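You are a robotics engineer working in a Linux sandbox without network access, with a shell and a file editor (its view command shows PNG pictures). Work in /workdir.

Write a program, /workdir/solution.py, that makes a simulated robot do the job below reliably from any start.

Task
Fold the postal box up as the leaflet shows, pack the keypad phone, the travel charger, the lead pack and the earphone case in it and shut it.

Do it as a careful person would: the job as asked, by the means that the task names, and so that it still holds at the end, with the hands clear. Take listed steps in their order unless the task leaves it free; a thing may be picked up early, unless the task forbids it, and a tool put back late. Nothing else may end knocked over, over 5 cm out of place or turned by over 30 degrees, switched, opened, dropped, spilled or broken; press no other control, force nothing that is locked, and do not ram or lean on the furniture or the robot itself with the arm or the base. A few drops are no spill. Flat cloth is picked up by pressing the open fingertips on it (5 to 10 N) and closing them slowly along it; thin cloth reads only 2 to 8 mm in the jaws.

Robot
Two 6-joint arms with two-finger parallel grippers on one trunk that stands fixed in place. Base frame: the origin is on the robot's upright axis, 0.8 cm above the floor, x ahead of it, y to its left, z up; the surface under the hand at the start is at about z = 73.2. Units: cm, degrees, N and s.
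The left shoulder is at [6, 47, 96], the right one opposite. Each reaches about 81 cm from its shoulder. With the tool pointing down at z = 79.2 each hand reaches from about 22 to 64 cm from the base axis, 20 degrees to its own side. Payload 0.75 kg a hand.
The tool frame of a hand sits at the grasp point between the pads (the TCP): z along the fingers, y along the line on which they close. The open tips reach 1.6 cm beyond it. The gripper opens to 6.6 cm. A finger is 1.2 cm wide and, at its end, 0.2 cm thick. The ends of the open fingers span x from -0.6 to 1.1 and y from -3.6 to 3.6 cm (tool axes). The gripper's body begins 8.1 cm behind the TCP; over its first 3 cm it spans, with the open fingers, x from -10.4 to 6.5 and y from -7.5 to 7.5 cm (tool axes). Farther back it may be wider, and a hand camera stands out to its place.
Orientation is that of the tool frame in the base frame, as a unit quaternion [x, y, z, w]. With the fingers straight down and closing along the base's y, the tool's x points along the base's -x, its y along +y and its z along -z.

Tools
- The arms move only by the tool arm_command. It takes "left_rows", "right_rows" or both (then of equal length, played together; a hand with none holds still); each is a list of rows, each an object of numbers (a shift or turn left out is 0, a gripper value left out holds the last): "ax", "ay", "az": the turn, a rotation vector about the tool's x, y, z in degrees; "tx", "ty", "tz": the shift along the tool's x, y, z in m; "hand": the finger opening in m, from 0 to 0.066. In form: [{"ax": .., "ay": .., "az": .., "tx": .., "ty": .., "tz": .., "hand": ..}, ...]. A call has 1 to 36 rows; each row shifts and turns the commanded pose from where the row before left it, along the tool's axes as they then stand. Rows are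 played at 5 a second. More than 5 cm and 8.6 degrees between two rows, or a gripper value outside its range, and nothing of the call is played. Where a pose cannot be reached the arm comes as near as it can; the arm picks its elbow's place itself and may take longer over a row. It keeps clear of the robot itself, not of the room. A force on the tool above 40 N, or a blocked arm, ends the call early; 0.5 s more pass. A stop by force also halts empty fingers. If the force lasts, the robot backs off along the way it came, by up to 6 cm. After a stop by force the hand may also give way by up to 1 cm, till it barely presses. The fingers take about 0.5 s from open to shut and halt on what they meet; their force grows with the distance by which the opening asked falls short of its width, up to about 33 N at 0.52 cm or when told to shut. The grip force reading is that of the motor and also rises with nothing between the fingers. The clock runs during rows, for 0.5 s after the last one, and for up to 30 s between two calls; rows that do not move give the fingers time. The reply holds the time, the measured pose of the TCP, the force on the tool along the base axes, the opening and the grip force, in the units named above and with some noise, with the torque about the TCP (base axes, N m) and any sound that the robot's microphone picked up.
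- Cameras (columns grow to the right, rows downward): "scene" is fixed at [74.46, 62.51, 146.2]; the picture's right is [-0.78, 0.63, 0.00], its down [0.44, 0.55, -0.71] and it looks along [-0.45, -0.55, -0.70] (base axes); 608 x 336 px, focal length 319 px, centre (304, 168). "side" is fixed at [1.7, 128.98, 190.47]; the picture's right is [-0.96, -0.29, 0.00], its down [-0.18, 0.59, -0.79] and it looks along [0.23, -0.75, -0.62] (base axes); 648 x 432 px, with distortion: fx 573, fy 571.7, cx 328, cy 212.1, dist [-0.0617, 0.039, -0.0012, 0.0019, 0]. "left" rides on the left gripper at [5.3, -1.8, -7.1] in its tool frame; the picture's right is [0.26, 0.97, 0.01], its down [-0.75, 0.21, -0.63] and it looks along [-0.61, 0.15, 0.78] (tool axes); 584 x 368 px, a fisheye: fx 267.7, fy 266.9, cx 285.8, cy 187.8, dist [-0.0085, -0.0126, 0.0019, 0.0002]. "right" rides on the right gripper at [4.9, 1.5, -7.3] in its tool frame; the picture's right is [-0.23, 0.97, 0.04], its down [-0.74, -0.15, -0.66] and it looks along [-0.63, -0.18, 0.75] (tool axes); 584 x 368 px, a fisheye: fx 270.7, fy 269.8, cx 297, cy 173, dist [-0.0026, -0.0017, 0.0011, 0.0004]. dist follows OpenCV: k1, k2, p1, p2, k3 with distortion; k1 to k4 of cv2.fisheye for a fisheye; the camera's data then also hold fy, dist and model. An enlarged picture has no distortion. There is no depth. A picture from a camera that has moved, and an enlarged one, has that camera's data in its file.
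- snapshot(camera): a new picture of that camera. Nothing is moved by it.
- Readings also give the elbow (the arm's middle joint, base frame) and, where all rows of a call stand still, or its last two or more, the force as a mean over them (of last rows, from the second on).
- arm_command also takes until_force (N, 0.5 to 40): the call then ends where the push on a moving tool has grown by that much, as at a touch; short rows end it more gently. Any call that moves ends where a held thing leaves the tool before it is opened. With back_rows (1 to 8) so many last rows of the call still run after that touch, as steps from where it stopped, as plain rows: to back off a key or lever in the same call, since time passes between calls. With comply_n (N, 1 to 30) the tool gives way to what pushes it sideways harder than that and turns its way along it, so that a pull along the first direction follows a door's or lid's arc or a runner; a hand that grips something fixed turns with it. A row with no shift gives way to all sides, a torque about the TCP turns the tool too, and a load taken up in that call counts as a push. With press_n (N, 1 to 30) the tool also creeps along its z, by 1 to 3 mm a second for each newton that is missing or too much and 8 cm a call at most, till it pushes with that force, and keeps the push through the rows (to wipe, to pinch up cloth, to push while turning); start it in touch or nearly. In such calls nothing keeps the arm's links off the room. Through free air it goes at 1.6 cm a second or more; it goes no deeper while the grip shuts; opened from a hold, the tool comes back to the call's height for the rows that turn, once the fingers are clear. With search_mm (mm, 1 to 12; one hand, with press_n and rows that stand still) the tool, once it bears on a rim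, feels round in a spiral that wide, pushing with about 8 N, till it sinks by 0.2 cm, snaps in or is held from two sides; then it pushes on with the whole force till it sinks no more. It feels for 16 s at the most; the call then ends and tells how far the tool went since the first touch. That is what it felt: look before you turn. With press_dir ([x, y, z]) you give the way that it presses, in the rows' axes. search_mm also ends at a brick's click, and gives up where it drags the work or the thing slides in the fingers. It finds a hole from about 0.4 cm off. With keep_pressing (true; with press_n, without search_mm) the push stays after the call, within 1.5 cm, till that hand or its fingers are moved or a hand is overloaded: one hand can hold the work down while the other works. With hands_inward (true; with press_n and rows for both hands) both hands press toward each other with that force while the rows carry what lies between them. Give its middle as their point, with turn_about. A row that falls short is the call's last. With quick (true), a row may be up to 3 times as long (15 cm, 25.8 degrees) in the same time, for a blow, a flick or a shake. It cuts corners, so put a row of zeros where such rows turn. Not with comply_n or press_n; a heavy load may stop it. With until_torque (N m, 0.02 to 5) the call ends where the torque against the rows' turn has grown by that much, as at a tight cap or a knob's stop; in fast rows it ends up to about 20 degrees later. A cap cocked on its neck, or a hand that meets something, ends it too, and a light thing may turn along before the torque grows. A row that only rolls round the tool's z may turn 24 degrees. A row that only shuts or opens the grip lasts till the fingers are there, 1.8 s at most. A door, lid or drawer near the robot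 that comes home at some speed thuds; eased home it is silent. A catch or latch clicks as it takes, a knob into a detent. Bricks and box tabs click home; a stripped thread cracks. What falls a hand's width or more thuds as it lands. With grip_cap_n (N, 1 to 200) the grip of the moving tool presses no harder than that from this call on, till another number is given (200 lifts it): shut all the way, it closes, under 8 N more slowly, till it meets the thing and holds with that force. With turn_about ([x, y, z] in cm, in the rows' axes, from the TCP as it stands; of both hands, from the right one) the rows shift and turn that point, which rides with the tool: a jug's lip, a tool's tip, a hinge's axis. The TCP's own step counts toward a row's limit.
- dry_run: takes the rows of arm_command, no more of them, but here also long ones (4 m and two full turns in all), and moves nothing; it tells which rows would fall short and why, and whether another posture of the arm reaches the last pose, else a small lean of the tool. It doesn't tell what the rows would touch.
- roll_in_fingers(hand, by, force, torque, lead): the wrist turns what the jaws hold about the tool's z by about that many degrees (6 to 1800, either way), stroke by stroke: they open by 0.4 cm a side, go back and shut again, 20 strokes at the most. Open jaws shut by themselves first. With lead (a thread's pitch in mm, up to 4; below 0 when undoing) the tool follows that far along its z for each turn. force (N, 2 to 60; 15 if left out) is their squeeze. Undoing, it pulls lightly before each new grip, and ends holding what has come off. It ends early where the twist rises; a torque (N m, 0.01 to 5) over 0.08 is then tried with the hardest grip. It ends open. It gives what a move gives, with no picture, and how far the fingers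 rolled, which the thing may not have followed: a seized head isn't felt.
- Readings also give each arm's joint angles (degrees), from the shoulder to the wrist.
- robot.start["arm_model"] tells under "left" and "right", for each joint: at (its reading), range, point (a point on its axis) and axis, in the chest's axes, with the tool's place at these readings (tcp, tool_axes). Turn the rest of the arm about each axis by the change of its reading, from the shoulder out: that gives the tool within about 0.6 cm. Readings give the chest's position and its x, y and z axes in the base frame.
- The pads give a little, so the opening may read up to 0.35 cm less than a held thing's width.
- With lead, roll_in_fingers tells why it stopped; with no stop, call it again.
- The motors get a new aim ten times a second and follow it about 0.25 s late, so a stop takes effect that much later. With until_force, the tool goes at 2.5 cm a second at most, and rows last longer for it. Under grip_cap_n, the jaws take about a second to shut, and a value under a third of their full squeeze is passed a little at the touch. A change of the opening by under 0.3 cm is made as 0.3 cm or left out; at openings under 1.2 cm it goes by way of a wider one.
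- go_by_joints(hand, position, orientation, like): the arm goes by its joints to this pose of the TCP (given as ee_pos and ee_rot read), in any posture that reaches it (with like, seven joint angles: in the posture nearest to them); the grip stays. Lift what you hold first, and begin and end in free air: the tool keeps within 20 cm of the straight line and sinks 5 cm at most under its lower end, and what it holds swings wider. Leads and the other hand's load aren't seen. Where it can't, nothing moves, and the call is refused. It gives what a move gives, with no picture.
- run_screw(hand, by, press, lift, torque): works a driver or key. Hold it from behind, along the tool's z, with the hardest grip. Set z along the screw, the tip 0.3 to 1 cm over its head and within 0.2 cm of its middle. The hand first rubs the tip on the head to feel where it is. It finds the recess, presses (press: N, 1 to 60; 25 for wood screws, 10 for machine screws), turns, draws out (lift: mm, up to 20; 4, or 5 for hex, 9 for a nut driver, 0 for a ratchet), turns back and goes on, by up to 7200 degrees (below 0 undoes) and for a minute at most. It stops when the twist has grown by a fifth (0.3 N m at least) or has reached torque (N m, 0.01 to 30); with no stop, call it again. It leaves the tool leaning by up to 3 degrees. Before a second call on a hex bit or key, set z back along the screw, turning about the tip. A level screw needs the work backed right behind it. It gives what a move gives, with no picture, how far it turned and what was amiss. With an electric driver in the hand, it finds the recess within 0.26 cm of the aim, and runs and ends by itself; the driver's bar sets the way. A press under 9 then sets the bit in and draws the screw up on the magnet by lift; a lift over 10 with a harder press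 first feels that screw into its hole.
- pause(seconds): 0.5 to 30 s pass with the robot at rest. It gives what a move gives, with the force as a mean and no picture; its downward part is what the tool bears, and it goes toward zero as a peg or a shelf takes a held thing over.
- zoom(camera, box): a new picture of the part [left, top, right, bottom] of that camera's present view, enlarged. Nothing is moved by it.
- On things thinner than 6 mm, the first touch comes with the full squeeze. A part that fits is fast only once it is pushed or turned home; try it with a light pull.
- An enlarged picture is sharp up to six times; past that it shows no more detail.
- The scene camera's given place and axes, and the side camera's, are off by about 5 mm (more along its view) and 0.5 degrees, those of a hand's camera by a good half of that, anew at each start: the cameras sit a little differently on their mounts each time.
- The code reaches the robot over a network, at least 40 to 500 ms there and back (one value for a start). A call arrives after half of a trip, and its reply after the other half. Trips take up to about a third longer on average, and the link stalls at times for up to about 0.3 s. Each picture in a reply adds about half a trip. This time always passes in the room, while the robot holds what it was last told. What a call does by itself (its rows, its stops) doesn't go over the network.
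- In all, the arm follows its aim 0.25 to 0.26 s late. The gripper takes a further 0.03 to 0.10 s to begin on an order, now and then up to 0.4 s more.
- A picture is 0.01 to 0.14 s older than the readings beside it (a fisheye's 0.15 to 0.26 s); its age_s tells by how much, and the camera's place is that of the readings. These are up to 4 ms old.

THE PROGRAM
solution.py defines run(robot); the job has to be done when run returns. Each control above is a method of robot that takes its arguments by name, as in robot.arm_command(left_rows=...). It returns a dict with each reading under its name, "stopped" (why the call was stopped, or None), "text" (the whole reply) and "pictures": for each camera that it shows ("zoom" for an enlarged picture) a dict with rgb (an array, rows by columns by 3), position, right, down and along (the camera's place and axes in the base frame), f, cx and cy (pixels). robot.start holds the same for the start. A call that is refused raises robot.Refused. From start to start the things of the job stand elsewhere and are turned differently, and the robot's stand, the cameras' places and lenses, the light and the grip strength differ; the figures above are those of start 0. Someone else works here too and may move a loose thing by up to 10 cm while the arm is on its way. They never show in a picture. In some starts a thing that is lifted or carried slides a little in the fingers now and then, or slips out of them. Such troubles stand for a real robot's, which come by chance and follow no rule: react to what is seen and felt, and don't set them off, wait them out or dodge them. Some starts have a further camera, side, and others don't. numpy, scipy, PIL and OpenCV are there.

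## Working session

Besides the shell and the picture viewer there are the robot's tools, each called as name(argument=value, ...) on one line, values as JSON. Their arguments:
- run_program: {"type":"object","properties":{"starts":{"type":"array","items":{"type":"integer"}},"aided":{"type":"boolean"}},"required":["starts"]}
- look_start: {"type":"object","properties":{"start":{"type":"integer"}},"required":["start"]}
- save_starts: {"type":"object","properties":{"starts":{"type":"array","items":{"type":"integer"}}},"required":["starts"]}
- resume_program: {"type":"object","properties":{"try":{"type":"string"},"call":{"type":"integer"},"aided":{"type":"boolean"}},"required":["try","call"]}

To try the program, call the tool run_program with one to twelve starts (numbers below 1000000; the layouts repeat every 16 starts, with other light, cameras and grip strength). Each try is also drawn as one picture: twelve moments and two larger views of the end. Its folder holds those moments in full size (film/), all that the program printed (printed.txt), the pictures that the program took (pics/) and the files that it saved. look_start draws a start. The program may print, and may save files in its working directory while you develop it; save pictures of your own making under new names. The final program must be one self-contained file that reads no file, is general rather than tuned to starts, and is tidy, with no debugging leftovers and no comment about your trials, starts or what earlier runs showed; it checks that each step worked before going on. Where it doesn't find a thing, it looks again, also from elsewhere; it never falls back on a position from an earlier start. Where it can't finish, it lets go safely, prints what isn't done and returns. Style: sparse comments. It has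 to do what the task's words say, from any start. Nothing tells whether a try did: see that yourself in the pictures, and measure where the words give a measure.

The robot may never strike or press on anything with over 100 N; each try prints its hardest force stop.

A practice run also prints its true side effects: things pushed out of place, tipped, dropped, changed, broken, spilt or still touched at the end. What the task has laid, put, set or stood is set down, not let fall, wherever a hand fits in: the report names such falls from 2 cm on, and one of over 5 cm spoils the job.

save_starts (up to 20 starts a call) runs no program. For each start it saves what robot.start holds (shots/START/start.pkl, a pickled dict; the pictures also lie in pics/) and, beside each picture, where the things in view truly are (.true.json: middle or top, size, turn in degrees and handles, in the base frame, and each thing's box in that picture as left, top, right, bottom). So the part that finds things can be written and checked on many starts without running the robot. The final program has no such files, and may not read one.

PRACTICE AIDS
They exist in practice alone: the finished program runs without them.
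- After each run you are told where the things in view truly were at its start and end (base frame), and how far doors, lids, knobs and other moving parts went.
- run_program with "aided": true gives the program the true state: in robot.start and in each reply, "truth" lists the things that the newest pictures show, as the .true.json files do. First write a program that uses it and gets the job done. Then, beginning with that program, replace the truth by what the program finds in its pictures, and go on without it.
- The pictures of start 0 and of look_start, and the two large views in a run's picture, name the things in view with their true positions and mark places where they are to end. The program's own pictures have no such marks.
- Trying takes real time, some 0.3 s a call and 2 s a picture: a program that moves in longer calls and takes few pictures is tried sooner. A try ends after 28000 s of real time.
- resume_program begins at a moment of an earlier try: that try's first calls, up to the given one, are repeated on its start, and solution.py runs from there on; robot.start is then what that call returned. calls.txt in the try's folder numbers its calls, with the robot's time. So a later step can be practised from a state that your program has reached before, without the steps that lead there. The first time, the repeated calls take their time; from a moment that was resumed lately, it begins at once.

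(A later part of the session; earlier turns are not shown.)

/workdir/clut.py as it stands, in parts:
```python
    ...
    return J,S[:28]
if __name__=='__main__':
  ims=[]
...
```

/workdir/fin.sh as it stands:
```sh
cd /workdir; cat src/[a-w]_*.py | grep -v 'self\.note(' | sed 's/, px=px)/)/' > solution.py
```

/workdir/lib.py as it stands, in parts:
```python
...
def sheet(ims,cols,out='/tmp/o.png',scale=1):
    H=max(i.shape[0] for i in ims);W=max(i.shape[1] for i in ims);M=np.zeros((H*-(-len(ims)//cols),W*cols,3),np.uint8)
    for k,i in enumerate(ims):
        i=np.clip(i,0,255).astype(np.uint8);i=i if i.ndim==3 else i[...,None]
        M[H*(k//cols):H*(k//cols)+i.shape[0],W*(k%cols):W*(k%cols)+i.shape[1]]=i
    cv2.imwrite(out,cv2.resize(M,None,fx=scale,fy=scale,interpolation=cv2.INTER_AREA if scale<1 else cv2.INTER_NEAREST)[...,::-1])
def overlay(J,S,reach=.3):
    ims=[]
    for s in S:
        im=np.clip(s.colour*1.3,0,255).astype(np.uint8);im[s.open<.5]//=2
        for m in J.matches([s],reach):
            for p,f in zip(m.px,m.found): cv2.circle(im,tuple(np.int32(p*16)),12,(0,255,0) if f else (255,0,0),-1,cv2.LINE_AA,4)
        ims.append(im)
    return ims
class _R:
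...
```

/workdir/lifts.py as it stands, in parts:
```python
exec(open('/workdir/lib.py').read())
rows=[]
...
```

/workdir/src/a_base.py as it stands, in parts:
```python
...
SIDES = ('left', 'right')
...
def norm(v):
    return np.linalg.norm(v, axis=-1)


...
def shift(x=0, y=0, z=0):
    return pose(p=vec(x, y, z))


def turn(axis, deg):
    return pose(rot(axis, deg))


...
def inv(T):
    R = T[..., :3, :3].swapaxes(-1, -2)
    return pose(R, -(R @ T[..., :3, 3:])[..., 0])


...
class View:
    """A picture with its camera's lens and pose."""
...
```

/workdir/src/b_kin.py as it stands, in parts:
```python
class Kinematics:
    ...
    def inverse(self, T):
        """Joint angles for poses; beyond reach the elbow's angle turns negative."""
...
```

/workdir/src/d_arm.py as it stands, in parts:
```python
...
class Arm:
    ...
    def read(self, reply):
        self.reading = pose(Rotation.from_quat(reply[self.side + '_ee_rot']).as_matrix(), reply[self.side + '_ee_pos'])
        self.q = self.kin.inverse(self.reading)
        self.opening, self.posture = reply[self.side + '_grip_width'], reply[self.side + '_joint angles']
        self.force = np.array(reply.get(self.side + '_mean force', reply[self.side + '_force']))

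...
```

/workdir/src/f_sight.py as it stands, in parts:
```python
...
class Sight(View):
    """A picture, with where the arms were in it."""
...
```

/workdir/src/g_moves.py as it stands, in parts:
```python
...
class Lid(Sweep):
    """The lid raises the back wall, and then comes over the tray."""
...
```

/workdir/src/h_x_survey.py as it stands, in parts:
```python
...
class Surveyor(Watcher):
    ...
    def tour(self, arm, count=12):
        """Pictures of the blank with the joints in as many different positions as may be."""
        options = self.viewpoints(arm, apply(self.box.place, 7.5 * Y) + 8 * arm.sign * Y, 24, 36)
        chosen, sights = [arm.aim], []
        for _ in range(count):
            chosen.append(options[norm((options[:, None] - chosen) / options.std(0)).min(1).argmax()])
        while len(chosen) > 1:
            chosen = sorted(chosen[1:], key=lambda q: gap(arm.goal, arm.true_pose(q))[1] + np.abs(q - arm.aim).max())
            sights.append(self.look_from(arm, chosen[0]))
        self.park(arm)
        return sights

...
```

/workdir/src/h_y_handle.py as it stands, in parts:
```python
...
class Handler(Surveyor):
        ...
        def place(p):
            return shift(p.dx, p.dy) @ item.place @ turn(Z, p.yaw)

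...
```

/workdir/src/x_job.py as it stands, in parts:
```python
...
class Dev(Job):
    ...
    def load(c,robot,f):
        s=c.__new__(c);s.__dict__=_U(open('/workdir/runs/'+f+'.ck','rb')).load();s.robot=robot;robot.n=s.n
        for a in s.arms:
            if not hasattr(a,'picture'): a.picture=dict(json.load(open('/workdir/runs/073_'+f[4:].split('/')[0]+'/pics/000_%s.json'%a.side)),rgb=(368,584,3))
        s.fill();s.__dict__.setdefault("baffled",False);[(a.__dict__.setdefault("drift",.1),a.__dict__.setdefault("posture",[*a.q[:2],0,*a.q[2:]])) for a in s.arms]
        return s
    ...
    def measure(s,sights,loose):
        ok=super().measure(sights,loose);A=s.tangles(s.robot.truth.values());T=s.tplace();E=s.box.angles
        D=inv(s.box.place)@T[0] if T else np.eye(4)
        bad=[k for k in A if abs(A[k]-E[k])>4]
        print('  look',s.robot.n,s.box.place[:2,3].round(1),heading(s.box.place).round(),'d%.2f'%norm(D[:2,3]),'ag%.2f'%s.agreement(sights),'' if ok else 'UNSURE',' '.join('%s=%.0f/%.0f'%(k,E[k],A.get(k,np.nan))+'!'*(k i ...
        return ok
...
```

run_program(starts=[608003,704004,896007,512002], aided=true)

```text
start 608003: the program ran to its end; ended at 1562 s after 1047 calls; force stops 0; side effects: none; picture: runs/110_start608003/film.png
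truly, at the start (base frame, cm): postal box middle [38.6, 10.2, 75.1], turned -179.0 degrees; keypad phone middle [59.2, 43.2, 75.8], turned -23.0 degrees; postal box inside top [38.6, 10.0, 75.2], turned -179.0 degrees; travel charger middle [59.5, -24.5, 76.0], turned -156.0 degrees; lead pack middle [44.8, 36.4, 75.9], turned 133.0 degrees; earphone case middle [61.3, -39.0, 75.9], turned 76.0 degrees; postal box lid middle [38.9, -11.5, 75.1], turned to 0.0 degrees (shut 90.0, open 0.0); postal box right lid wing middle [26.3, -12.0, 75.1], turned to 0.0 degrees (shut 90.0, open 0.0); postal box back wall middle [38.8, -0.9, 75.1], turned to -0.0 degrees (shut 90.0, open 0.0); postal box right back ear middle [25.2, -1.0, 75.1], turned to 0.0 degrees (shut 90.0, open 0.0); postal box lid flap middle [39.0, -21.7, 75.1], turned to 0.0 degrees (shut 90.0, open 0.0); postal box front wall middle [38.5, 21.3, 75.1], turned to -0.0 degrees (shut 90.0, open 0.0); postal box wall top middle [38.5, 24.1, 75.1], turned to -0.0 degrees (shut 90.0, open 0.0); postal box inner wall middle [38.4, 26.9, 75.1], turned to -0.0 degrees (shut 90.0, open 0.0); postal box right front ear middle [24.9, 21.3, 75.1], turned to -0.0 degrees (shut 90.0, open 0.0); postal box left lid wing middle [51.5, -11.7, 75.1], turned to 0.0 degrees (shut 90.0, open 0.0)
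truly, at the end (base frame, cm): postal box middle [42.7, -1.0, 75.1], turned -175.0 degrees; keypad phone middle [46.5, -4.5, 76.1], turned -84.0 degrees; postal box inside top [42.7, -1.1, 75.2], turned -175.0 degrees; travel charger middle [37.4, 1.8, 76.3], turned -85.0 degrees; lead pack middle [47.2, 2.7, 76.2], turned 95.0 degrees; earphone case middle [37.3, -5.2, 76.2], turned -175.0 degrees; postal box wall top middle [42.0, 7.3, 80.0], turned to 80.2 degrees (shut 90.0, open 0.0); postal box back wall middle [43.5, -9.7, 77.5], turned to 87.4 degrees (shut 90.0, open 0.0); postal box front wall middle [42.0, 7.7, 77.5], turned to 89.5 degrees (shut 90.0, open 0.0); postal box inner wall middle [42.1, 7.0, 77.7], turned to 98.9 degrees (shut 90.0, open 0.0); postal box lid flap middle [42.1, 6.5, 77.9], turned to 86.9 degrees (shut 90.0, open 0.0); postal box right lid wing middle [32.0, -2.3, 78.0], turned to 87.8 degrees (shut 90.0, open 0.0); postal box left back ear middle [51.8, -8.6, 77.5], turned to 89.5 degrees (shut 90.0, open 0.0); postal box right side middle [31.6, -1.9, 77.5], turned to 89.6 degrees (shut 90.0, open 0.0); postal box lid middle [42.8, -1.7, 79.9], turned to 92.7 degrees (shut 90.0, open 0.0)
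truly, parts that move: postal box lid turns from 90 (shut) to 0 (open) degrees: 0 at the start, -0.4 to 92.7 on the way, 92.7 at the end; postal box right lid wing turns from 90 (shut) to 0 (open) degrees: 0 at the start, 0 to 169.1 on the way, 87.8 at the end; postal box back wall turns from 90 (shut) to 0 (open) degrees: -0 at the start, -0.1 to 90.5 on the way, 87.4 at the end; postal box right back ear turns from 90 (shut) to 0 (open) degrees: 0 at the start, -78.1 to 168.9 on the way, 89.4 at the end; postal box lid flap turns from 90 (shut) to 0 (open) degrees: 0 at the start, 0 to 127.1 on the way, 86.9 at the end; postal box front wall turns from 90 (shut) to 0 (open) degrees: -0 at the start, -0 to 90.9 on the way, 89.5 at the end; postal box wall top turns from 90 (shut) to 0 (open) degrees: -0 at the start, -0 to 98.2 on the way, 80.2 at the end; postal box inner wall turns from 90 (shut) to 0 (open) degrees: -0 at the start, -0 to 111 on the way, 98.9 at the end

start 704004: the program ran to its end; ended at 1824 s after 1128 calls; force stops 0; side effects: none; picture: runs/110_start704004/film.png
truly, at the start (base frame, cm): postal box middle [31.4, -5.3, 74.6], turned 155.0 degrees; keypad phone middle [34.4, 35.5, 75.2], turned 55.0 degrees; postal box inside top [31.3, -5.4, 74.7], turned 155.0 degrees; travel charger middle [45.7, -45.8, 75.5], turned 134.0 degrees; lead pack middle [48.8, -36.0, 75.5], turned 154.0 degrees; earphone case middle [48.8, 23.0, 75.5], turned -8.0 degrees; postal box left back ear middle [39.0, -21.0, 74.6], turned to 0.0 degrees (shut 90.0, open 0.0); postal box inner wall middle [38.4, 9.8, 74.6], turned to -0.0 degrees (shut 90.0, open 0.0); postal box wall top middle [37.2, 7.4, 74.6], turned to -0.0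 degrees (shut 90.0, open 0.0); postal box front wall middle [36.1, 4.8, 74.6], turned to -0.0 degrees (shut 90.0, open 0.0); postal box right front ear middle [23.8, 10.7, 74.6], turned to -0.0 degrees (shut 90.0, open 0.0); postal box left lid wing middle [33.5, -30.6, 74.6], turned to 0.0 degrees (shut 90.0, open 0.0); postal box left side middle [43.7, -11.0, 74.6], turned to 0.0 degrees (shut 90.0, open 0.0); postal box back wall middle [26.7, -15.3, 74.6], turned to -0.0 degrees (shut 90.0, open 0.0); postal box right side middle [19.0, 0.5, 74.6], turned to 0.0 degrees (shut 90.0, open 0.0); postal box lid middle [22.2, -25.0, 74.6], turned to -0.0 degrees (shut 90.0, open 0.0)
truly, at the end (base frame, cm): postal box middle [36.1, -0.6, 74.6], turned 174.0 degrees; keypad phone middle [39.3, -5.1, 75.5], turned 84.0 degrees; postal box inside top [36.1, -0.8, 74.7], turned 174.0 degrees; travel charger middle [31.5, 2.9, 75.8], turned -98.0 degrees; lead pack middle [40.8, 1.7, 75.8], turned -97.0 degrees; earphone case middle [29.6, -3.7, 75.8], turned 174.0 degrees; postal box back wall middle [35.2, -9.3, 77.0], turned to 87.7 degrees (shut 90.0, open 0.0); postal box wall top middle [37.0, 7.7, 79.5], turned to 79.8 degrees (shut 90.0, open 0.0); postal box right back ear middle [26.8, -8.0, 77.0], turned to 89.5 degrees (shut 90.0, open 0.0); postal box left back ear middle [43.5, -9.8, 77.0], turned to 89.5 degrees (shut 90.0, open 0.0); postal box front wall middle [37.0, 8.0, 77.0], turned to 89.5 degrees (shut 90.0, open 0.0); postal box inner wall middle [36.9, 7.3, 77.2], turned to 99.2 degrees (shut 90.0, open 0.0); postal box lid flap middle [36.9, 6.9, 76.8], turned to 85.2 degrees (shut 90.0, open 0.0); postal box lid middle [36.0, -1.3, 79.1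], turned to 94.5 degrees (shut 90.0, open 0.0); label carton middle [66.5, 41.8, 76.6], turned -129.0 degrees; postal box right lid wing middle [25.6, 0.1, 77.2], turned to 94.6 degrees (shut 90.0, open 0.0)
truly, parts that move: postal box left back ear turns from 90 (shut) to 0 (open) degrees: 0 at the start, -78.9 to 167.5 on the way, 89.5 at the end; postal box inner wall turns from 90 (shut) to 0 (open) degrees: -0 at the start, -0.6 to 111.4 on the way, 99.2 at the end; postal box wall top turns from 90 (shut) to 0 (open) degrees: -0 at the start, -0.5 to 98.5 on the way, 79.8 at the end; postal box front wall turns from 90 (shut) to 0 (open) degrees: -0 at the start, -0 to 90.8 on the way, 89.5 at the end; postal box right front ear turns from 90 (shut) to 0 (open) degrees: -0 at the start, -63.6 to 172 on the way, 89.6 at the end; postal box left lid wing turns from 90 (shut) to 0 (open) degrees: 0 at the start, 0 to 169.9 on the way, 90.7 at the end; postal box left side turns from 90 (shut) to 0 (open) degrees: 0 at the start, 0 to 161.6 on the way, 90.2 at the end; postal box back wall turns from 90 (shut) to 0 (open) degrees: -0 at the start, -0.8 to 90.5 on the way, 87.7 at the end

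start 896007: the program ran to its end; ended at 2125 s after 1452 calls; force stops 0; side effects: none; picture: runs/110_start896007/film.png
truly, at the start (base frame, cm): postal box middle [40.8, -4.3, 74.8], turned 177.0 degrees; keypad phone middle [38.4, 22.9, 75.4], turned -122.0 degrees; postal box inside top [40.8, -4.5, 74.9], turned 177.0 degrees; travel charger middle [61.0, 7.6, 75.7], turned 135.0 degrees; lead pack middle [33.0, -45.4, 75.6], turned -12.0 degrees; earphone case middle [49.0, -43.4, 75.6], turned 149.0 degrees; postal box lid middle [39.5, -26.0, 74.8], turned to 0.0 degrees (shut 90.0, open 0.0); postal box back wall middle [40.2, -15.4, 74.8], turned to -0.0 degrees (shut 90.0, open 0.0); postal box lid flap middle [39.0, -36.2, 74.8], turned to 0.0 degrees (shut 90.0, open 0.0); postal box left lid wing middle [52.1, -27.1, 74.8], turned to 0.0 degrees (shut 90.0, open 0.0); postal box right lid wing middle [26.9, -25.6, 74.8], turned to 0.0 degrees (shut 90.0, open 0.0); postal box left back ear middle [53.7, -16.2, 74.8], turned to 0.0 degrees (shut 90.0, open 0.0); postal box right front ear middle [27.8, 7.7, 74.8], turned to -0.0 degrees (shut 90.0, open 0.0); postal box right back ear middle [26.6, -14.6, 74.8], turned to 0.0 degrees (shut 90.0, open 0.0); postal box right side middle [27.2, -3.6, 74.8], turned to 0.0 degrees (shut 90.0, open 0.0); postal box front wall middle [41.4, 6.8, 74.8], turned to -0.0 degrees (shut 90.0, open 0.0)
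truly, at the end (base frame, cm): postal box middle [42.0, 3.7, 74.8], turned -155.0 degrees; keypad phone middle [48.0, 1.0, 75.7], turned 114.0 degrees; postal box inside top [42.0, 3.5, 74.9], turned -155.0 degrees; travel charger middle [35.9, 4.6, 76.0], turned 115.0 degrees; lead pack middle [44.9, 7.5, 75.9], turned 114.0 degrees; postal box wall top middle [38.4, 11.2, 79.7], turned to 80.2 degrees (shut 90.0, open 0.0); postal box front wall middle [38.3, 11.5, 77.2], turned to 89.5 degrees (shut 90.0, open 0.0); postal box inner wall middle [38.6, 10.9, 77.4], turned to 98.8 degrees (shut 90.0, open 0.0); postal box lid flap middle [38.8, 10.5, 77.0], turned to 85.3 degrees (shut 90.0, open 0.0); postal box right back ear middle [38.0, -7.4, 77.2], turned to 89.5 degrees (shut 90.0, open 0.0); postal box lid middle [42.3, 3.0, 79.4], turned to 94.4 degrees (shut 90.0, open 0.0); postal box back wall middle [45.7, -4.2, 77.2], turned to 87.6 degrees (shut 90.0, open 0.0); postal box left side middle [52.1, 8.4, 77.2], turned to 89.6 degrees (shut 90.0, open 0.0); postal box right lid wing middle [32.5, -1.3, 77.4], turned to 89.6 degrees (shut 90.0, open 0.0); postal box left lid wing middle [51.9, 7.9, 77.4], turned to 87.9 degrees (shut 90.0, open 0.0); postal box right side middle [31.9, -1.1, 77.2], turned to 91.1 degrees (shut 90.0, open 0.0)
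truly, parts that move: postal box lid turns from 90 (shut) to 0 (open) degrees: 0 at the start, -0.8 to 94.4 on the way, 94.4 at the end; postal box back wall turns from 90 (shut) to 0 (open) degrees: -0 at the start, -0.8 to 90.6 on the way, 87.6 at the end; postal box lid flap turns from 90 (shut) to 0 (open) degrees: 0 at the start, 0 to 122.3 on the way, 85.3 at the end; postal box left lid wing turns from 90 (shut) to 0 (open) degrees: 0 at the start, 0 to 168.8 on the way, 87.9 at the end; postal box right lid wing turns from 90 (shut) to 0 (open) degrees: 0 at the start, 0 to 169.4 on the way, 89.6 at the end; postal box left back ear turns from 90 (shut) to 0 (open) degrees: 0 at the start, -78.9 to 169.5 on the way, 89.5 at the end; postal box right front ear turns from 90 (shut) to 0 (open) degrees: -0 at the start, -78.3 to 168.5 on the way, 89.6 at the end; postal box right back ear turns from 90 (shut) to 0 (open) degrees: 0 at the start, -78.2 to 170.3 on the way, 89.5 at the end

start 512002: the program ran to its end; ended at 2029 s after 1129 calls; force stops 0; side effects: none; picture: runs/110_start512002/film.png
truly, at the start (base frame, cm): postal box middle [38.7, -1.3, 74.0], turned 140.0 degrees; keypad phone middle [38.5, 40.2, 74.7], turned -29.0 degrees; postal box inside top [38.6, -1.5, 74.1], turned 140.0 degrees; travel charger middle [25.7, 26.3, 74.9], turned -51.0 degrees; lead pack middle [52.4, -27.7, 74.8], turned -64.0 degrees; earphone case middle [60.1, -41.7, 74.9], turned 87.0 degrees; postal box left back ear middle [42.0, -18.5, 74.0], turned to 0.0 degrees (shut 90.0, open 0.0); postal box back wall middle [31.5, -9.8, 74.0], turned to -0.0 degrees (shut 90.0, open 0.0); postal box right front ear middle [35.5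, 16.0, 74.0], turned to -0.0 degrees (shut 90.0, open 0.0); postal box left lid wing middle [34.2, -26.3, 74.0], turned to 0.0 degrees (shut 90.0, open 0.0); postal box right side middle [28.3, 7.4, 74.0], turned to 0.0 degrees (shut 90.0, open 0.0); postal box left side middle [49.1, -10.1, 74.0], turned to 0.0 degrees (shut 90.0, open 0.0); postal box lid middle [24.7, -18.0, 74.0], turned to -0.0 degrees (shut 90.0, open 0.0); postal box front wall middle [45.9, 7.2, 74.0], turned to -0.0 degrees (shut 90.0, open 0.0); postal box wall top middle [47.7, 9.3, 74.0], turned to -0.0 degrees (shut 90.0, open 0.0); postal box inner wall middle [49.4, 11.4, 74.0], turned to -0.0 degrees (shut 90.0, open 0.0)
truly, at the end (base frame, cm): postal box middle [33.1, 0.3, 74.0], turned -152.0 degrees; keypad phone middle [38.8, -1.6, 75.0], turned 118.0 degrees; postal box inside top [33.2, 0.1, 74.1], turned -152.0 degrees; travel charger middle [26.5, 0.4, 75.2], turned 118.0 degrees; lead pack middle [35.9, 5.0, 75.1], turned -62.0 degrees; earphone case middle [29.7, -6.1, 75.2], turned 28.0 degrees; postal box right back ear middle [29.7, -11.0, 76.4], turned to 89.5 degrees (shut 90.0, open 0.0); postal box wall top middle [29.1, 7.6, 79.0], turned to 80.2 degrees (shut 90.0, open 0.0); postal box front wall middle [29.0, 7.9, 76.5], turned to 89.5 degrees (shut 90.0, open 0.0); postal box inner wall middle [29.3, 7.3, 76.6], turned to 98.8 degrees (shut 90.0, open 0.0); postal box back wall middle [37.3, -7.4, 76.5], turned to 87.9 degrees (shut 90.0, open 0.0); postal box lid flap middle [29.5, 6.9, 76.3], turned to 85.6 degrees (shut 90.0, open 0.0); postal box right lid wing middle [23.9, -5.2, 76.7], turned to 90.1 degrees (shut 90.0, open 0.0); postal box right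 side middle [23.3, -5.0, 76.5], turned to 90.3 degrees (shut 90.0, open 0.0); postal box left side middle [42.9, 5.6, 76.5], turned to 89.5 degrees (shut 90.0, open 0.0); postal box left lid wing middle [42.7, 5.0, 76.7], turned to 89.4 degrees (shut 90.0, open 0.0)
truly, parts that move: postal box left back ear turns from 90 (shut) to 0 (open) degrees: 0 at the start, -78.9 to 166.5 on the way, 89.4 at the end; postal box back wall turns from 90 (shut) to 0 (open) degrees: -0 at the start, -0.4 to 90.6 on the way, 87.9 at the end; postal box right front ear turns from 90 (shut) to 0 (open) degrees: -0 at the start, -77.4 to 171.5 on the way, 89.6 at the end; postal box left lid wing turns from 90 (shut) to 0 (open) degrees: 0 at the start, 0 to 168.4 on the way, 89.4 at the end; postal box right side turns from 90 (shut) to 0 (open) degrees: 0 at the start, 0 to 160.6 on the way, 90.3 at the end; postal box left side turns from 90 (shut) to 0 (open) degrees: 0 at the start, 0 to 161.6 on the way, 89.5 at the end; postal box lid turns from 90 (shut) to 0 (open) degrees: -0 at the start, -0.3 to 94.2 on the way, 94.2 at the end; postal box front wall turns from 90 (shut) to 0 (open) degrees: -0 at the start, -0 to 91.1 on the way, 89.5 at the end
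```

```bash
cd /workdir; bash fin.sh; tail -42 runs/110_start608003/dev.txt | cut -c1-150; ls runs/109_start608003/pics/*.png | sed 's/.*\///' | sort -n | tail -48 | tr '\n' ' '; grep -n "trying\|UNSURE" runs/110*/dev.txt | cut -c1-170 | head -60
```

```text
  item 914 lead pack calls 2 err [0.1 0.2] 0 [0.1 0.3] box [-4.6 -3. ] tilt 0
  item 916 travel charger calls 2 err [-0.3 -0.1] 0 [ 0.  -0.2] box [-11.7  41.5] tilt 0
CK 916 Put travel charger  t=1358
 place [46.5  5.8] 172.0 -> [43.3 -1.2] -176.0 fault 0.0
  look 928 [46.4  5.7] 172.0 d0.18 ag0.88  
    . 934   e [-0.6 -0.6 -0.1] w 0.2 m0.0  box [1.5 6.4 0. ] 12 0 
  look 941 [43.2 -1.3] -175.0 d0.12 ag0.71  
  item 943 travel charger calls 2 err [-0.3 -0.1] 1 [-0.1 -0.2] box [-6.5 36.4] tilt 0
 plan along=0.0 pitch=-0.0 skew=0.0 lean=0.0 spin=180.0 flip=0.0 fault=0.0 score=0.0 right
 transfer 943 travel charger [ 52.6 -37. ] -> [37.8  1.5] along=0.0 pitch=-0.0 skew=0.0 lean=0.0 spin=180.0 flip=0.0 fault=0.0 score=0.0 right
  look 963 [43.2 -1.3] -175.0 d0.13 ag0.85  
  look 972 [43.2 -1.3] -175.0 d0.14 ag0.84  
  item 974 travel charger calls 2 err [0.3 0.1] 0 [ 0.1 -0.2] box [ 5.3 -3.3] tilt 0
  item 976 earphone case calls 2 err [-0.   0.2] 0 [-0.1 -0.2] box [5.8 3.8] tilt 0
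  item 978 keypad phone calls 2 err [0.4 0.2] 1 [0.3 1.3] box [-3.   3.9] tilt 0
  item 980 lead pack calls 2 err [-0.1  0.1] 1 [0.2 0.3] box [-4.8 -3.3] tilt 0
  item 982 travel charger calls 2 err [0.2 0.2] 0 [ 0.  -0.4] box [ 5.3 -3.2] tilt 0
DONE pack 982 t=1452
  look 986 [43.2 -1.3] -175.0 d0.12 ag0.87  back=34/34 lid=0/0
CK 986 Shut back 152 t=1452
 plan along=-0.0 pitch=-0.1 lean=-62.0 spin=180.0 hpitch=-0.0 hspin=180.0 fault=0.0 score=0.0 right
  look 993 [43.2 -1.3] -175.0 d0.10 ag0.86  
    . 1002 back 44/44 lid 0/1 flap 67 e [-0.1 -0.   0.1] w 6.56 m0.0  box [ 0.  -0.1  0. ] -1 0 
    . 1003 back 63/61 lid 0/3 flap 67 e [ 0.   0.1 -0. ] w 6.56 m-0.2  box [ 0.  -0.1  0. ] -1 0 
    . 1004 back 83/79 lid 0/6 flap 67 e [0.  0.1 0. ] w 6.56 m0.0  box [ 0.  -0.1  0. ] -1 0 
    . 1005 back 90/90 lid 13/8 flap 67 e [0.2 0.1 0.1] w 6.56 m0.2  box [ 0.1 -0.6  0. ] -1 0 
    . 1006 back 90/90 lid 32/36 flap 67 e [ 0.5 -0.5  0.1] w 6.6 m0.4  box [ 0.4 -0.5  0. ] -2 0 
    . 1007 back 90/90 lid 52/54 flap 67 e [ 0.5 -0.4 -0.2] w 6.6 m0.5  box [ 0.4 -0.5  0. ] -2 0 
    . 1008 back 90/90 lid 62/62 flap 67 e [ 0.4 -0.4 -0.2] w 6.6 m0.1  box [ 0.4 -0.5  0. ] -2 0 
    . 1009 back 90/90 lid 62/63 flap 67 e [ 0.2  0.2 -0.2] w 6.6 m0.0  box [ 0.3 -0.3  0. ] -1 0 
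  look 1015 [43.  -1.1] -176.0 d0.13 ag0.66  back ear+=85/91!
    . 1021 back 90/90 lid 68/68 flap 72/68 flap 68 e [-0.  -0.2 -0.2] w 5.2 m0.0  box [ 0.1 -0.3  0. ] 0 0 
    . 1023 back 90/90 lid 68/68 flap 90/91 flap 91 e [-0.1  0.   0. ] w 4.62 m0.0  box [ 0.1 -0.4  0. ] 0 0 
    . 1024 back 90/90 lid 68/68 flap 99/105 flap 105 e [0.  0.1 0.1] w 4.25 m0.0  box [ 0.1 -0.5  0. ] 0 0 
    . 1027 back 90/90 lid 80/80 flap 99/108 flap 108 e [0.1 0.1 0.3] w 4.25 m0.0  box [ 0.1 -0.6  0. ] 1 0 
    . 1028 back 90/87 lid 83/85 flap 70/92 flap 92 e [ 0.  -0.1  0.1] w 4.22 m0.0  box [ 0.1 -0.6  0. ] 1 0 
    . 1029 back 90/87 lid 84/86 flap 40/91 flap 91 e [-0.1 -0.1  0.1] w 5.44 m0.0  box [ 0.1 -0.6  0. ] 1 0 
    . 1030 back 90/88 lid 88/90 flap 35/89 flap 89 e [-0.  -0.1 -0.2] w 6.46 m0.0  box [ 0.1 -0.6  0. ] 1 0 
    . 1031 back 90/90 lid 91/92 flap 35/88 flap 88 e [-0.1 -0.3 -0.3] w 6.46 m0.0  box [ 0.1 -0.6  0. ] 1 0 
    . 1032 back 90/87 lid 89/93 flap 35/87 flap 87 e [-0.  -0.2 -0.1] w 6.46 m0.0  box [ 0.1 -0.6  0. ] 1 0 
  look 1043 [42.9 -0.6] -175.0 d0.13 ag0.88  back=89/87 lid=91/93 back ear+=85/89!
DONE shut_lid 1045 t=1555
1134_left.png 1135_right.png 1141_zoom.png 1142_zoom.png 1143_left.png 1144_right.png 1146_right.png 1148_right.png 1150_right.png 1152_right.png 1154_right.png 1155_zoom.png 1156_zoom.png 1157_left.png 1158_right.png 1162_zoom.png 1163_zoom.png 1164_left.png 1165_right.png 1185_zoom.png 1186_zoom.png 1187_left.png 1188_right.png 1190_right.png 1192_right.png 1194_right.png 1200_zoom.png 1201_zoom.png 1202_left.png 1203_right.png 1205_left.png 1210_zoom.png 1211_zoom.png 1212_left.png 1213_right.png 1230_zoom.png 1231_zoom.png 1232_left.png 1233_right.png 1235_right.png 1237_right.png 1239_right.png 1245_zoom.png 1246_zoom.png 1247_left.png 1248_right.png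 1250_left.png 1252_left.png runs/110_start512002/dev.txt:223:  look 841 [37.9 22. ] -163.0 d0.12 ag0.84 UNSURE back=33/38! lid=7/1!
runs/110_start512002/dev.txt:294:  look 1108 [33.   0.2] -152.0 d0.10 ag0.49 UNSURE back=97/88! flap=70/86! lid=31/94!
runs/110_start512002/dev.txt:295:  look 1111 [33.1  0.3] -152.0 d0.10 ag0.52 UNSURE flap=70/86! lid=31/94! back=97/88!
runs/110_start512002/dev.txt:296:  look 1114 [33.1  0.3] -152.0 d0.11 ag0.50 UNSURE flap=70/86! lid=31/94! back=97/88!
runs/110_start512002/dev.txt:297:trying again: the box has moved
runs/110_start608003/dev.txt:35:  look 187 [43.3  4.8] -161.0 d0.10 ag0.79 UNSURE side+=-0/0 front ear+=-0/0 back ear+=-1/0
runs/110_start608003/dev.txt:36:  look 191 [43.3  4.9] -161.0 d0.08 ag0.78 UNSURE side+=-0/0 front ear+=-0/0 back ear+=-0/0
runs/110_start608003/dev.txt:37:  look 195 [43.3  4.9] -161.0 d0.06 ag0.79 UNSURE side+=-0/0 front ear+=-0/0 back ear+=-1/0
runs/110_start608003/dev.txt:41:  look 209 [44.1  5. ] -159.0 d0.09 ag0.82 UNSURE side+=2/0 front ear+=-1/0 back ear+=-2/0
runs/110_start608003/dev.txt:42:  look 213 [44.1  5.1] -159.0 d0.07 ag0.81 UNSURE side+=3/0 front ear+=-1/0 back ear+=-2/0
runs/110_start608003/dev.txt:43:  look 217 [44.1  5.1] -159.0 d0.06 ag0.80 UNSURE side+=3/0 front ear+=-1/0 back ear+=-2/0
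runs/110_start896007/dev.txt:249:  look 941 [42.3 -1.7] -47.0 d0.05 ag0.38 UNSURE 
runs/110_start896007/dev.txt:250:  look 943 [42.3 -1.6] -48.0 d0.09 ag0.51 UNSURE 
runs/110_start896007/dev.txt:255:  look 965 [42.3 -1.6] -48.0 d0.05 ag0.50 UNSURE 
runs/110_start896007/dev.txt:256:  look 967 [42.3 -1.6] -48.0 d0.07 ag0.53 UNSURE 
runs/110_start896007/dev.txt:258:  look 978 [42.3 -1.6] -47.0 d0.07 ag0.53 UNSURE 
runs/110_start896007/dev.txt:265:  look 1004 [42.2 -1.6] -47.0 d0.07 ag0.37 UNSURE 
runs/110_start896007/dev.txt:266:  look 1007 [42.3 -1.7] -47.0 d0.08 ag0.47 UNSURE 
runs/110_start896007/dev.txt:267:  look 1009 [42.3 -1.8] -47.0 d0.10 ag0.53 UNSURE 
runs/110_start896007/dev.txt:275:trying again: the travel charger has moved
runs/110_start896007/dev.txt:276:  look 1102 [42.4 -1.6] -47.0 d0.16 ag0.40 UNSURE back=35/30!
runs/110_start896007/dev.txt:277:  look 1104 [42.3 -1.6] -48.0 d0.08 ag0.49 UNSURE back=35/30!
runs/110_start896007/dev.txt:284:trying again: the travel charger has moved
runs/110_start896007/dev.txt:285:  look 1201 [42.5 -1.5] -47.0 d0.13 ag0.39 UNSURE back=35/30!
runs/110_start896007/dev.txt:286:  look 1203 [42.4 -1.6] -47.0 d0.02 ag0.46 UNSURE back=35/30!
runs/110_start896007/dev.txt:287:  look 1205 [42.3 -1.5] -47.0 d0.05 ag0.52 UNSURE back=35/30!
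runs/110_start896007/dev.txt:293:trying again: the travel charger has moved
runs/110_start896007/dev.txt:294:  look 1294 [39.1 -6.4] -52.0 d0.19 ag0.53 UNSURE 
```

```bash
cd /workdir; sed -n '286,305p' runs/110_start512002/dev.txt | cut -c1-150; echo; sed -n '240,312p' runs/110_start896007/dev.txt | cut -c1-170
```

```text
    . 1085 back 90/87 lid 83/86 flap 70/91 flap 91 e [-0.1 -0.1  0. ] w 4.25 m0.0  box [-0.1 -0.6 -0. ] 0 0 
    . 1086 back 90/87 lid 84/87 flap 40/91 flap 91 e [-0.  -0.2 -0. ] w 5.44 m0.0  box [-0.1 -0.6 -0. ] 0 0 
    . 1087 back 90/88 lid 88/91 flap 35/89 flap 89 e [-0.1 -0.2 -0.2] w 6.44 m0.0  box [-0.1 -0.6 -0. ] 0 0 
    . 1088 back 90/88 lid 91/94 flap 35/86 flap 86 e [-0.1 -0.3 -0.2] w 6.44 m0.0  box [-0.1 -0.6 -0. ] 0 0 
    . 1089 back 90/88 lid 89/94 flap 35/86 flap 86 e [-0.1 -0.2 -0.1] w 6.44 m0.0  box [-0.1 -0.6 -0. ] 0 0 
  look 1100 [32.9  0.3] -151.0 d0.05 ag0.74  back=97/88! lid=31/nan
CK 1100 Shut back 152 t=1928
 plan along=0.0 pitch=-0.4 lean=-62.0 spin=180.0 hpitch=-15.2 hspin=180.0 fault=0.0 score=0.0 right
  look 1108 [33.   0.2] -152.0 d0.10 ag0.49 UNSURE back=97/88! flap=70/86! lid=31/94!
  look 1111 [33.1  0.3] -152.0 d0.10 ag0.52 UNSURE flap=70/86! lid=31/94! back=97/88!
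  look 1114 [33.1  0.3] -152.0 d0.11 ag0.50 UNSURE flap=70/86! lid=31/94! back=97/88!
trying again: the box has moved
  look 1125 [32.9  0.2] -152.0 d0.10 ag0.81  back=89/88 lid=77/nan flap=70/86!
DONE shut_lid 1127 t=2022

 transfer 883 earphone case [ 50.7 -46.9] -> [ 46.1 -13.7] along=0.0 pitch=0.0 skew=0.0 lean=0.0 spin=0.0 flip=0.0 fault=0.0 score=0.0 right
  look 903 [ 40.1 -17. ] -1.0 d0.03 ag0.79  rim=84/80! inner=95/100!
  look 913 [ 40.1 -17.2] -2.0 d0.16 ag0.80  rim=84/80! inner=95/100!
  item 915 earphone case calls 2 err [-0.1 -0. ] 0 [-0.2 -0.3] box [5.8 4. ] tilt 0
  item 917 keypad phone calls 2 err [0.2 0.1] 0 [0.2 0.2] box [-1.6 45.3] tilt 0
CK 917 Put keypad phone  t=1373
 place [ 40.1 -17.2] -2.0 -> [42.7 -1.7] -48.0 fault 0.0
  look 928 [ 40.2 -17.2] -2.0 d0.14 ag0.69  rim=84/80! inner=95/100!
    . 934   e [ 0.2 -0.4 -0.2] w 0.84 m0.0  box [ 2.1 15.   0. ] -47 0 
  look 941 [42.3 -1.7] -47.0 d0.05 ag0.38 UNSURE 
  look 943 [42.3 -1.6] -48.0 d0.09 ag0.51 UNSURE 
  look 945 [42.3 -1.6] -47.0 d0.10 ag0.57  
  item 947 keypad phone calls 2 err [0.2 0.1] 0 [0.2 0.3] box [-23.6  18.2] tilt 0
 plan along=0.0 pitch=-0.1 skew=0.0 lean=0.0 spin=180.0 flip=180.0 fault=0.0 score=0.0 left
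 transfer 947 keypad phone [39.7 28.1] -> [42.8  4.4] along=0.0 pitch=-0.1 skew=0.0 lean=0.0 spin=180.0 flip=180.0 fault=0.0 score=0.0 left
  look 965 [42.3 -1.6] -48.0 d0.05 ag0.50 UNSURE 
  look 967 [42.3 -1.6] -48.0 d0.07 ag0.53 UNSURE 
  look 969 [42.3 -1.6] -48.0 d0.03 ag0.57  
  look 978 [42.3 -1.6] -47.0 d0.07 ag0.53 UNSURE 
  look 980 [42.3 -1.6] -47.0 d0.05 ag0.58  
  item 982 keypad phone calls 2 err [-0.1  0.1] 0 [0.  0.1] box [-3.8  4.6] tilt 0
  item 984 lead pack calls 2 err [-0.2  0.1] 0 [0.2 0.2] box [ 31.8 -44.6] tilt 0
CK 984 Put lead pack  t=1464
 plan along=0.0 pitch=0.0 skew=0.0 lean=0.0 spin=0.0 flip=0.0 fault=0.0 score=0.0 right
 transfer 984 lead pack [ 31.  -55.2] -> [37.5 -0.5] along=0.0 pitch=0.0 skew=0.0 lean=0.0 spin=0.0 flip=0.0 fault=0.0 score=0.0 right
  look 1004 [42.2 -1.6] -47.0 d0.07 ag0.37 UNSURE 
  look 1007 [42.3 -1.7] -47.0 d0.08 ag0.47 UNSURE 
  look 1009 [42.3 -1.8] -47.0 d0.10 ag0.53 UNSURE 
  look 1021 [42.3 -1.7] -47.0 d0.07 ag0.55  
  item 1023 lead pack calls 2 err [0.1 0. ] 1 [0.2 0.3] box [-4.2 -2.8] tilt 0
  item 1048 travel charger calls 25 err [-0.3 -0.2] -1 [-0.3 -1. ] box [-5.8 22.8] tilt 0
CK 1048 Put travel charger  t=1561
 place [42.3 -1.7] -47.0 -> [49.9 15.5] -44.0 fault 0.1
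  item 1092 travel charger calls 40 err [-0.3 -0.1] -1 [-0.1 -1. ] box [-5.7 22.8] tilt 0
 transfer 1092 travel charger [55.1 17.9] -> [41.1 39.6] dx=-14.0 dy=21.7 yaw=25.1 along=0.1 pitch=-8.4 skew=-16.9 lean=-2.1 spin=180.0 flip=0.0 fault=2.0 score=2.1 left
trying again: the travel charger has moved
  look 1102 [42.4 -1.6] -47.0 d0.16 ag0.40 UNSURE back=35/30!
  look 1104 [42.3 -1.6] -48.0 d0.08 ag0.49 UNSURE back=35/30!
  look 1106 [42.3 -1.6] -48.0 d0.05 ag0.55  back=35/30!
  item 1148 travel charger calls 42 err [-0.3 -0.2] -2 [-0.1 -1.6] box [-5.8 22.8] tilt 0
CK 1148 Put travel charger  t=1690
 place [42.3 -1.6] -48.0 -> [48.2 14.8] -46.0 fault 0.1
  item 1192 travel charger calls 40 err [-0.6 -0.2] 0 [-0.2 -1.9] box [-5.7 23. ] tilt 0
 transfer 1192 travel charger [55.4 18.1] -> [42.8 35.5] dx=-12.6 dy=17.5 yaw=18.5 along=0.3 pitch=-17.1 skew=12.0 lean=1.8 spin=0.0 flip=0.0 fault=1.8 score=1.9 left
trying again: the travel charger has moved
  look 1201 [42.5 -1.5] -47.0 d0.13 ag0.39 UNSURE back=35/30!
  look 1203 [42.4 -1.6] -47.0 d0.02 ag0.46 UNSURE back=35/30!
  look 1205 [42.3 -1.5] -47.0 d0.05 ag0.52 UNSURE back=35/30!
  item 1241 travel charger calls 34 err [-0.4 -0.2] -1 [-0.2 -1.7] box [-5.6 22.7] tilt 0
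CK 1241 Put travel charger  t=1816
 place [42.3 -1.5] -47.0 -> [48.5 14.3] -43.0 fault 0.1
  item 1285 travel charger calls 40 err [-0.3 -0.2] -2 [-0.2 -1.3] box [-5.7 22.7] tilt 0
 transfer 1285 travel charger [55.1 18. ] -> [40.5 35. ] dx=-14.6 dy=17.0 yaw=31.6 along=-0.2 pitch=11.1 skew=12.7 lean=-2.3 spin=0.0 flip=180.0 fault=1.9 score=2.0 left
trying again: the travel charger has moved
  look 1294 [39.1 -6.4] -52.0 d0.19 ag0.53 UNSURE 
  look 1296 [39.1 -6.3] -52.0 d0.12 ag0.60  
  item 1298 travel charger calls 2 err [-0.2 -0. ] 0 [-0.2 -0.6] box [-9.2 27.4] tilt 0
CK 1298 Put travel charger  t=1895
 place [39.1 -6.3] -52.0 -> [41.4  2.4] -112.0 fault 0.0
  look 1308 [39.1 -6.4] -52.0 d0.14 ag0.57  
    . 1314   e [0.1 0.1 0.1] w 0.84 m0.0  box [-5.7  7.4  0. ] -60 0 
  look 1320 [41.4  2.6] -111.0 d0.13 ag0.56  
  item 1322 travel charger calls 2 err [ 0.1 -0. ] -1 [-0.  -0.1] box [-19.    6.9] tilt 0
 plan along=-0.1 pitch=8.2 skew=-0.0 lean=0.4 spin=180.0 flip=180.0 fault=0.0 score=0.0 left
 transfer 1322 travel charger [54.8 17.9] -> [36.3 -1. ] along=-0.1 pitch=8.2 skew=-0.0 lean=0.4 spin=180.0 flip=180.0 fault=0.0 score=0.0 left
  look 1341 [41.4  2.6] -111.0 d0.15 ag0.56  
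  look 1351 [41.4  2.7] -111.0 d0.13 ag0.57  
  item 1353 travel charger calls 2 err [-0.5 -0.5] 0 [-0.2 -1.7] box [ 4.4 -3.3] tilt 0
  item 1355 earphone case calls 2 err [-0.1 -0.3] 0 [-0.5 -0.3] box [5.3 4.4] tilt 0
  item 1357 keypad phone calls 2 err [-0.   0.1] 0 [0.1 0.2] box [-4.   5.1] tilt 0
  item 1359 lead pack calls 2 err [0.1 0.2] 0 [0.2 0.2] box [-4.1 -2.2] tilt 0
  item 1361 travel charger calls 2 err [-0.1 -0.4] 0 [-0.1 -0.5] box [ 4.7 -3.7] tilt 0
DONE pack 1361 t=1977
```

```bash
cd /workdir; cat > /tmp/rp.py <<'E'
exec(open('/workdir/lib.py').read())
def raw(J,run,ns):
    out=[];P=[]
    for n in ns:
        f=glob.glob(f'/workdir/runs/{run}/pics/{n}_*.png')[0];pic=json.load(open(f[:-3]+'json'));pic['rgb']=cv2.imread(f)[...,::-1];k=f[:-4].split('_')[-1]
        cam=min(J.stands,key=lambda s:norm(s.view.T[:3,3]-pic['position'])) if k not in SIDES else [a for a in J.arms if a.side==k][0]
        P.append((pic,cam))
    def upd(pic,cam):
        if cam in J.arms: cam.q=cam.kin.inverse(View(pic).T@inv(cam.camera))
    for pic,cam in P[:4]: upd(pic,cam)
    for i,(pic,cam) in enumerate(P):
        upd(pic,cam)
        if i>3 and cam in J.arms: cam.opening=6.6
        out.append(Sight(pic,cam,J.arms))
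    return out
def fresh():
    r=_R();J=Dev.load(r,'110_start608003/986');r.truth={}
    old=J.box.place;J.box.place=J.off@shift(43.8,3.2,75.1)@turn(Z,-2);J.box.place[2,3]=old[2,3]
    for it in J.items.values(): it.place=J.box.place@inv(old)@it.place
    return J
def replay(J,ns,loose,op,run='109_start608003'):
    for a,o in zip(J.arms,op): a.opening=o
    S=raw(J,run,ns);print(ns[0])
    for k in range(4,len(S)+1):
        if J.measure(S[:k],loose): break
    print('   ',{k:round(v) for k,v in J.box.angles.items() if k in('back','lid','flap')})
    return S
if __name__=='__main__':
  for flap in (48,56,62,70):
    J=fresh();J.box.angles.update(flap=flap);print('FLAP',flap);LL=Lid(J.box,None,100).loose
    replay(J,[1162,1163,1164,1165],(),(3,0.1))
    J.box.angles.update(back=90,lid=62)
    S=replay(J,[1185,1186,1187,1188,1190,1192],(),(6.6,0.1))
    if flap==70: ims=overlay(J,S)
    replay(J,[1200,1201,1202,1203,1205],LL,(6.6,6.6))
    replay(J,[1210,1211,1212,1213],(),(6.6,.1))
    J.box.angles.update(back=90,lid=62)
    replay(J,[1230,1231,1232,1233,1235,1237],(),(6.6,0.1))
    S=replay(J,[1245,1246,1247,1248],LL,(6.6,6.6))
  sheet(ims+overlay(J,S)[:2],4,scale=.75)
E
python3 /tmp/rp.py
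```

```text
FLAP 48
1162
  look 986 [43.9  2.2] 2.0 d0.00 ag0.77  
    {'back': 34, 'lid': 0, 'flap': 48}
1185
  look 986 [43.7  2. ] 3.0 d0.00 ag0.52 UNSURE 
  look 986 [43.8  2. ] 3.0 d0.00 ag0.51 UNSURE 
  look 986 [43.8  2. ] 3.0 d0.00 ag0.48 UNSURE 
    {'back': 90, 'lid': 62, 'flap': 48}
1200
  look 986 [43.6  3.7] 3.0 d0.00 ag0.60  back=89/nan lid=82/nan
    {'back': 89, 'lid': 82, 'flap': 48}
1210
  look 986 [43.7  3.7] 3.0 d0.00 ag0.44 UNSURE 
    {'back': 89, 'lid': 82, 'flap': 48}
1230
  look 986 [43.7  1.7] 4.0 d0.00 ag0.53 UNSURE 
  look 986 [43.6  1.7] 4.0 d0.00 ag0.52 UNSURE 
  look 986 [43.6  1.7] 4.0 d0.00 ag0.53 UNSURE 
    {'back': 90, 'lid': 62, 'flap': 48}
1245
  look 986 [43.6  3.1] 4.0 d0.00 ag0.60  back=65/nan lid=98/nan
    {'back': 65, 'lid': 98, 'flap': 48}
FLAP 56
1162
  look 986 [43.9  2.2] 2.0 d0.00 ag0.75  
    {'back': 34, 'lid': 0, 'flap': 56}
1185
  look 986 [43.7  2. ] 3.0 d0.00 ag0.53 UNSURE 
  look 986 [43.7  2. ] 3.0 d0.00 ag0.51 UNSURE 
  look 986 [43.7  2. ] 3.0 d0.00 ag0.48 UNSURE 
    {'back': 90, 'lid': 62, 'flap': 56}
1200
  look 986 [43.7  3.7] 3.0 d0.00 ag0.60  back=91/nan lid=79/nan
    {'back': 91, 'lid': 79, 'flap': 56}
1210
  look 986 [43.7  3.7] 3.0 d0.00 ag0.47 UNSURE 
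    {'back': 91, 'lid': 79, 'flap': 56}
1230
  look 986 [43.7  1.7] 4.0 d0.00 ag0.52 UNSURE 
  look 986 [43.6  1.7] 4.0 d0.00 ag0.52 UNSURE 
  look 986 [43.6  1.7] 4.0 d0.00 ag0.52 UNSURE 
    {'back': 90, 'lid': 62, 'flap': 56}
1245
  look 986 [43.6  3.1] 4.0 d0.00 ag0.59  back=65/nan lid=93/nan
    {'back': 65, 'lid': 93, 'flap': 56}
FLAP 62
1162
  look 986 [43.9  2.2] 2.0 d0.00 ag0.83  
    {'back': 34, 'lid': 0, 'flap': 62}
1185
  look 986 [43.7  2. ] 3.0 d0.00 ag0.53 UNSURE 
  look 986 [43.7  2. ] 3.0 d0.00 ag0.51 UNSURE 
  look 986 [43.7  2. ] 3.0 d0.00 ag0.49 UNSURE 
    {'back': 90, 'lid': 62, 'flap': 62}
1200
  look 986 [43.6  3.8] 3.0 d0.00 ag0.58  back=104/nan lid=67/nan
    {'back': 104, 'lid': 67, 'flap': 62}
1210
  look 986 [43.6  3.8] 3.0 d0.00 ag0.45 UNSURE 
    {'back': 104, 'lid': 67, 'flap': 62}
1230
  look 986 [43.7  1.7] 4.0 d0.00 ag0.52 UNSURE 
  look 986 [43.6  1.7] 4.0 d0.00 ag0.52 UNSURE 
  look 986 [43.6  1.7] 4.0 d0.00 ag0.52 UNSURE 
    {'back': 90, 'lid': 62, 'flap': 62}
1245
  look 986 [43.6  3. ] 4.0 d0.00 ag0.59  back=65/nan lid=90/nan
    {'back': 65, 'lid': 90, 'flap': 62}
FLAP 70
1162
  look 986 [43.9  2.2] 2.0 d0.00 ag0.79  
    {'back': 34, 'lid': 0, 'flap': 70}
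1185
  look 986 [43.7  2. ] 3.0 d0.00 ag0.64  
    {'back': 90, 'lid': 62, 'flap': 70}
1200
  look 986 [43.7  3.4] 3.0 d0.00 ag0.55 UNSURE back=66/nan lid=19/nan
  look 986 [43.8  1.9] 3.0 d0.00 ag0.81  back=49/nan lid=36/nan
    {'back': 49, 'lid': 36, 'flap': 70}
1210
  look 986 [43.7  2. ] 3.0 d0.00 ag0.81  
    {'back': 49, 'lid': 36, 'flap': 70}
1230
  look 986 [43.7  1.7] 4.0 d0.00 ag0.64  
    {'back': 90, 'lid': 62, 'flap': 70}
1245
  look 986 [43.6  3.4] 4.0 d0.00 ag0.54 UNSURE back=100/nan lid=69/nan
    {'back': 100, 'lid': 69, 'flap': 70}
```

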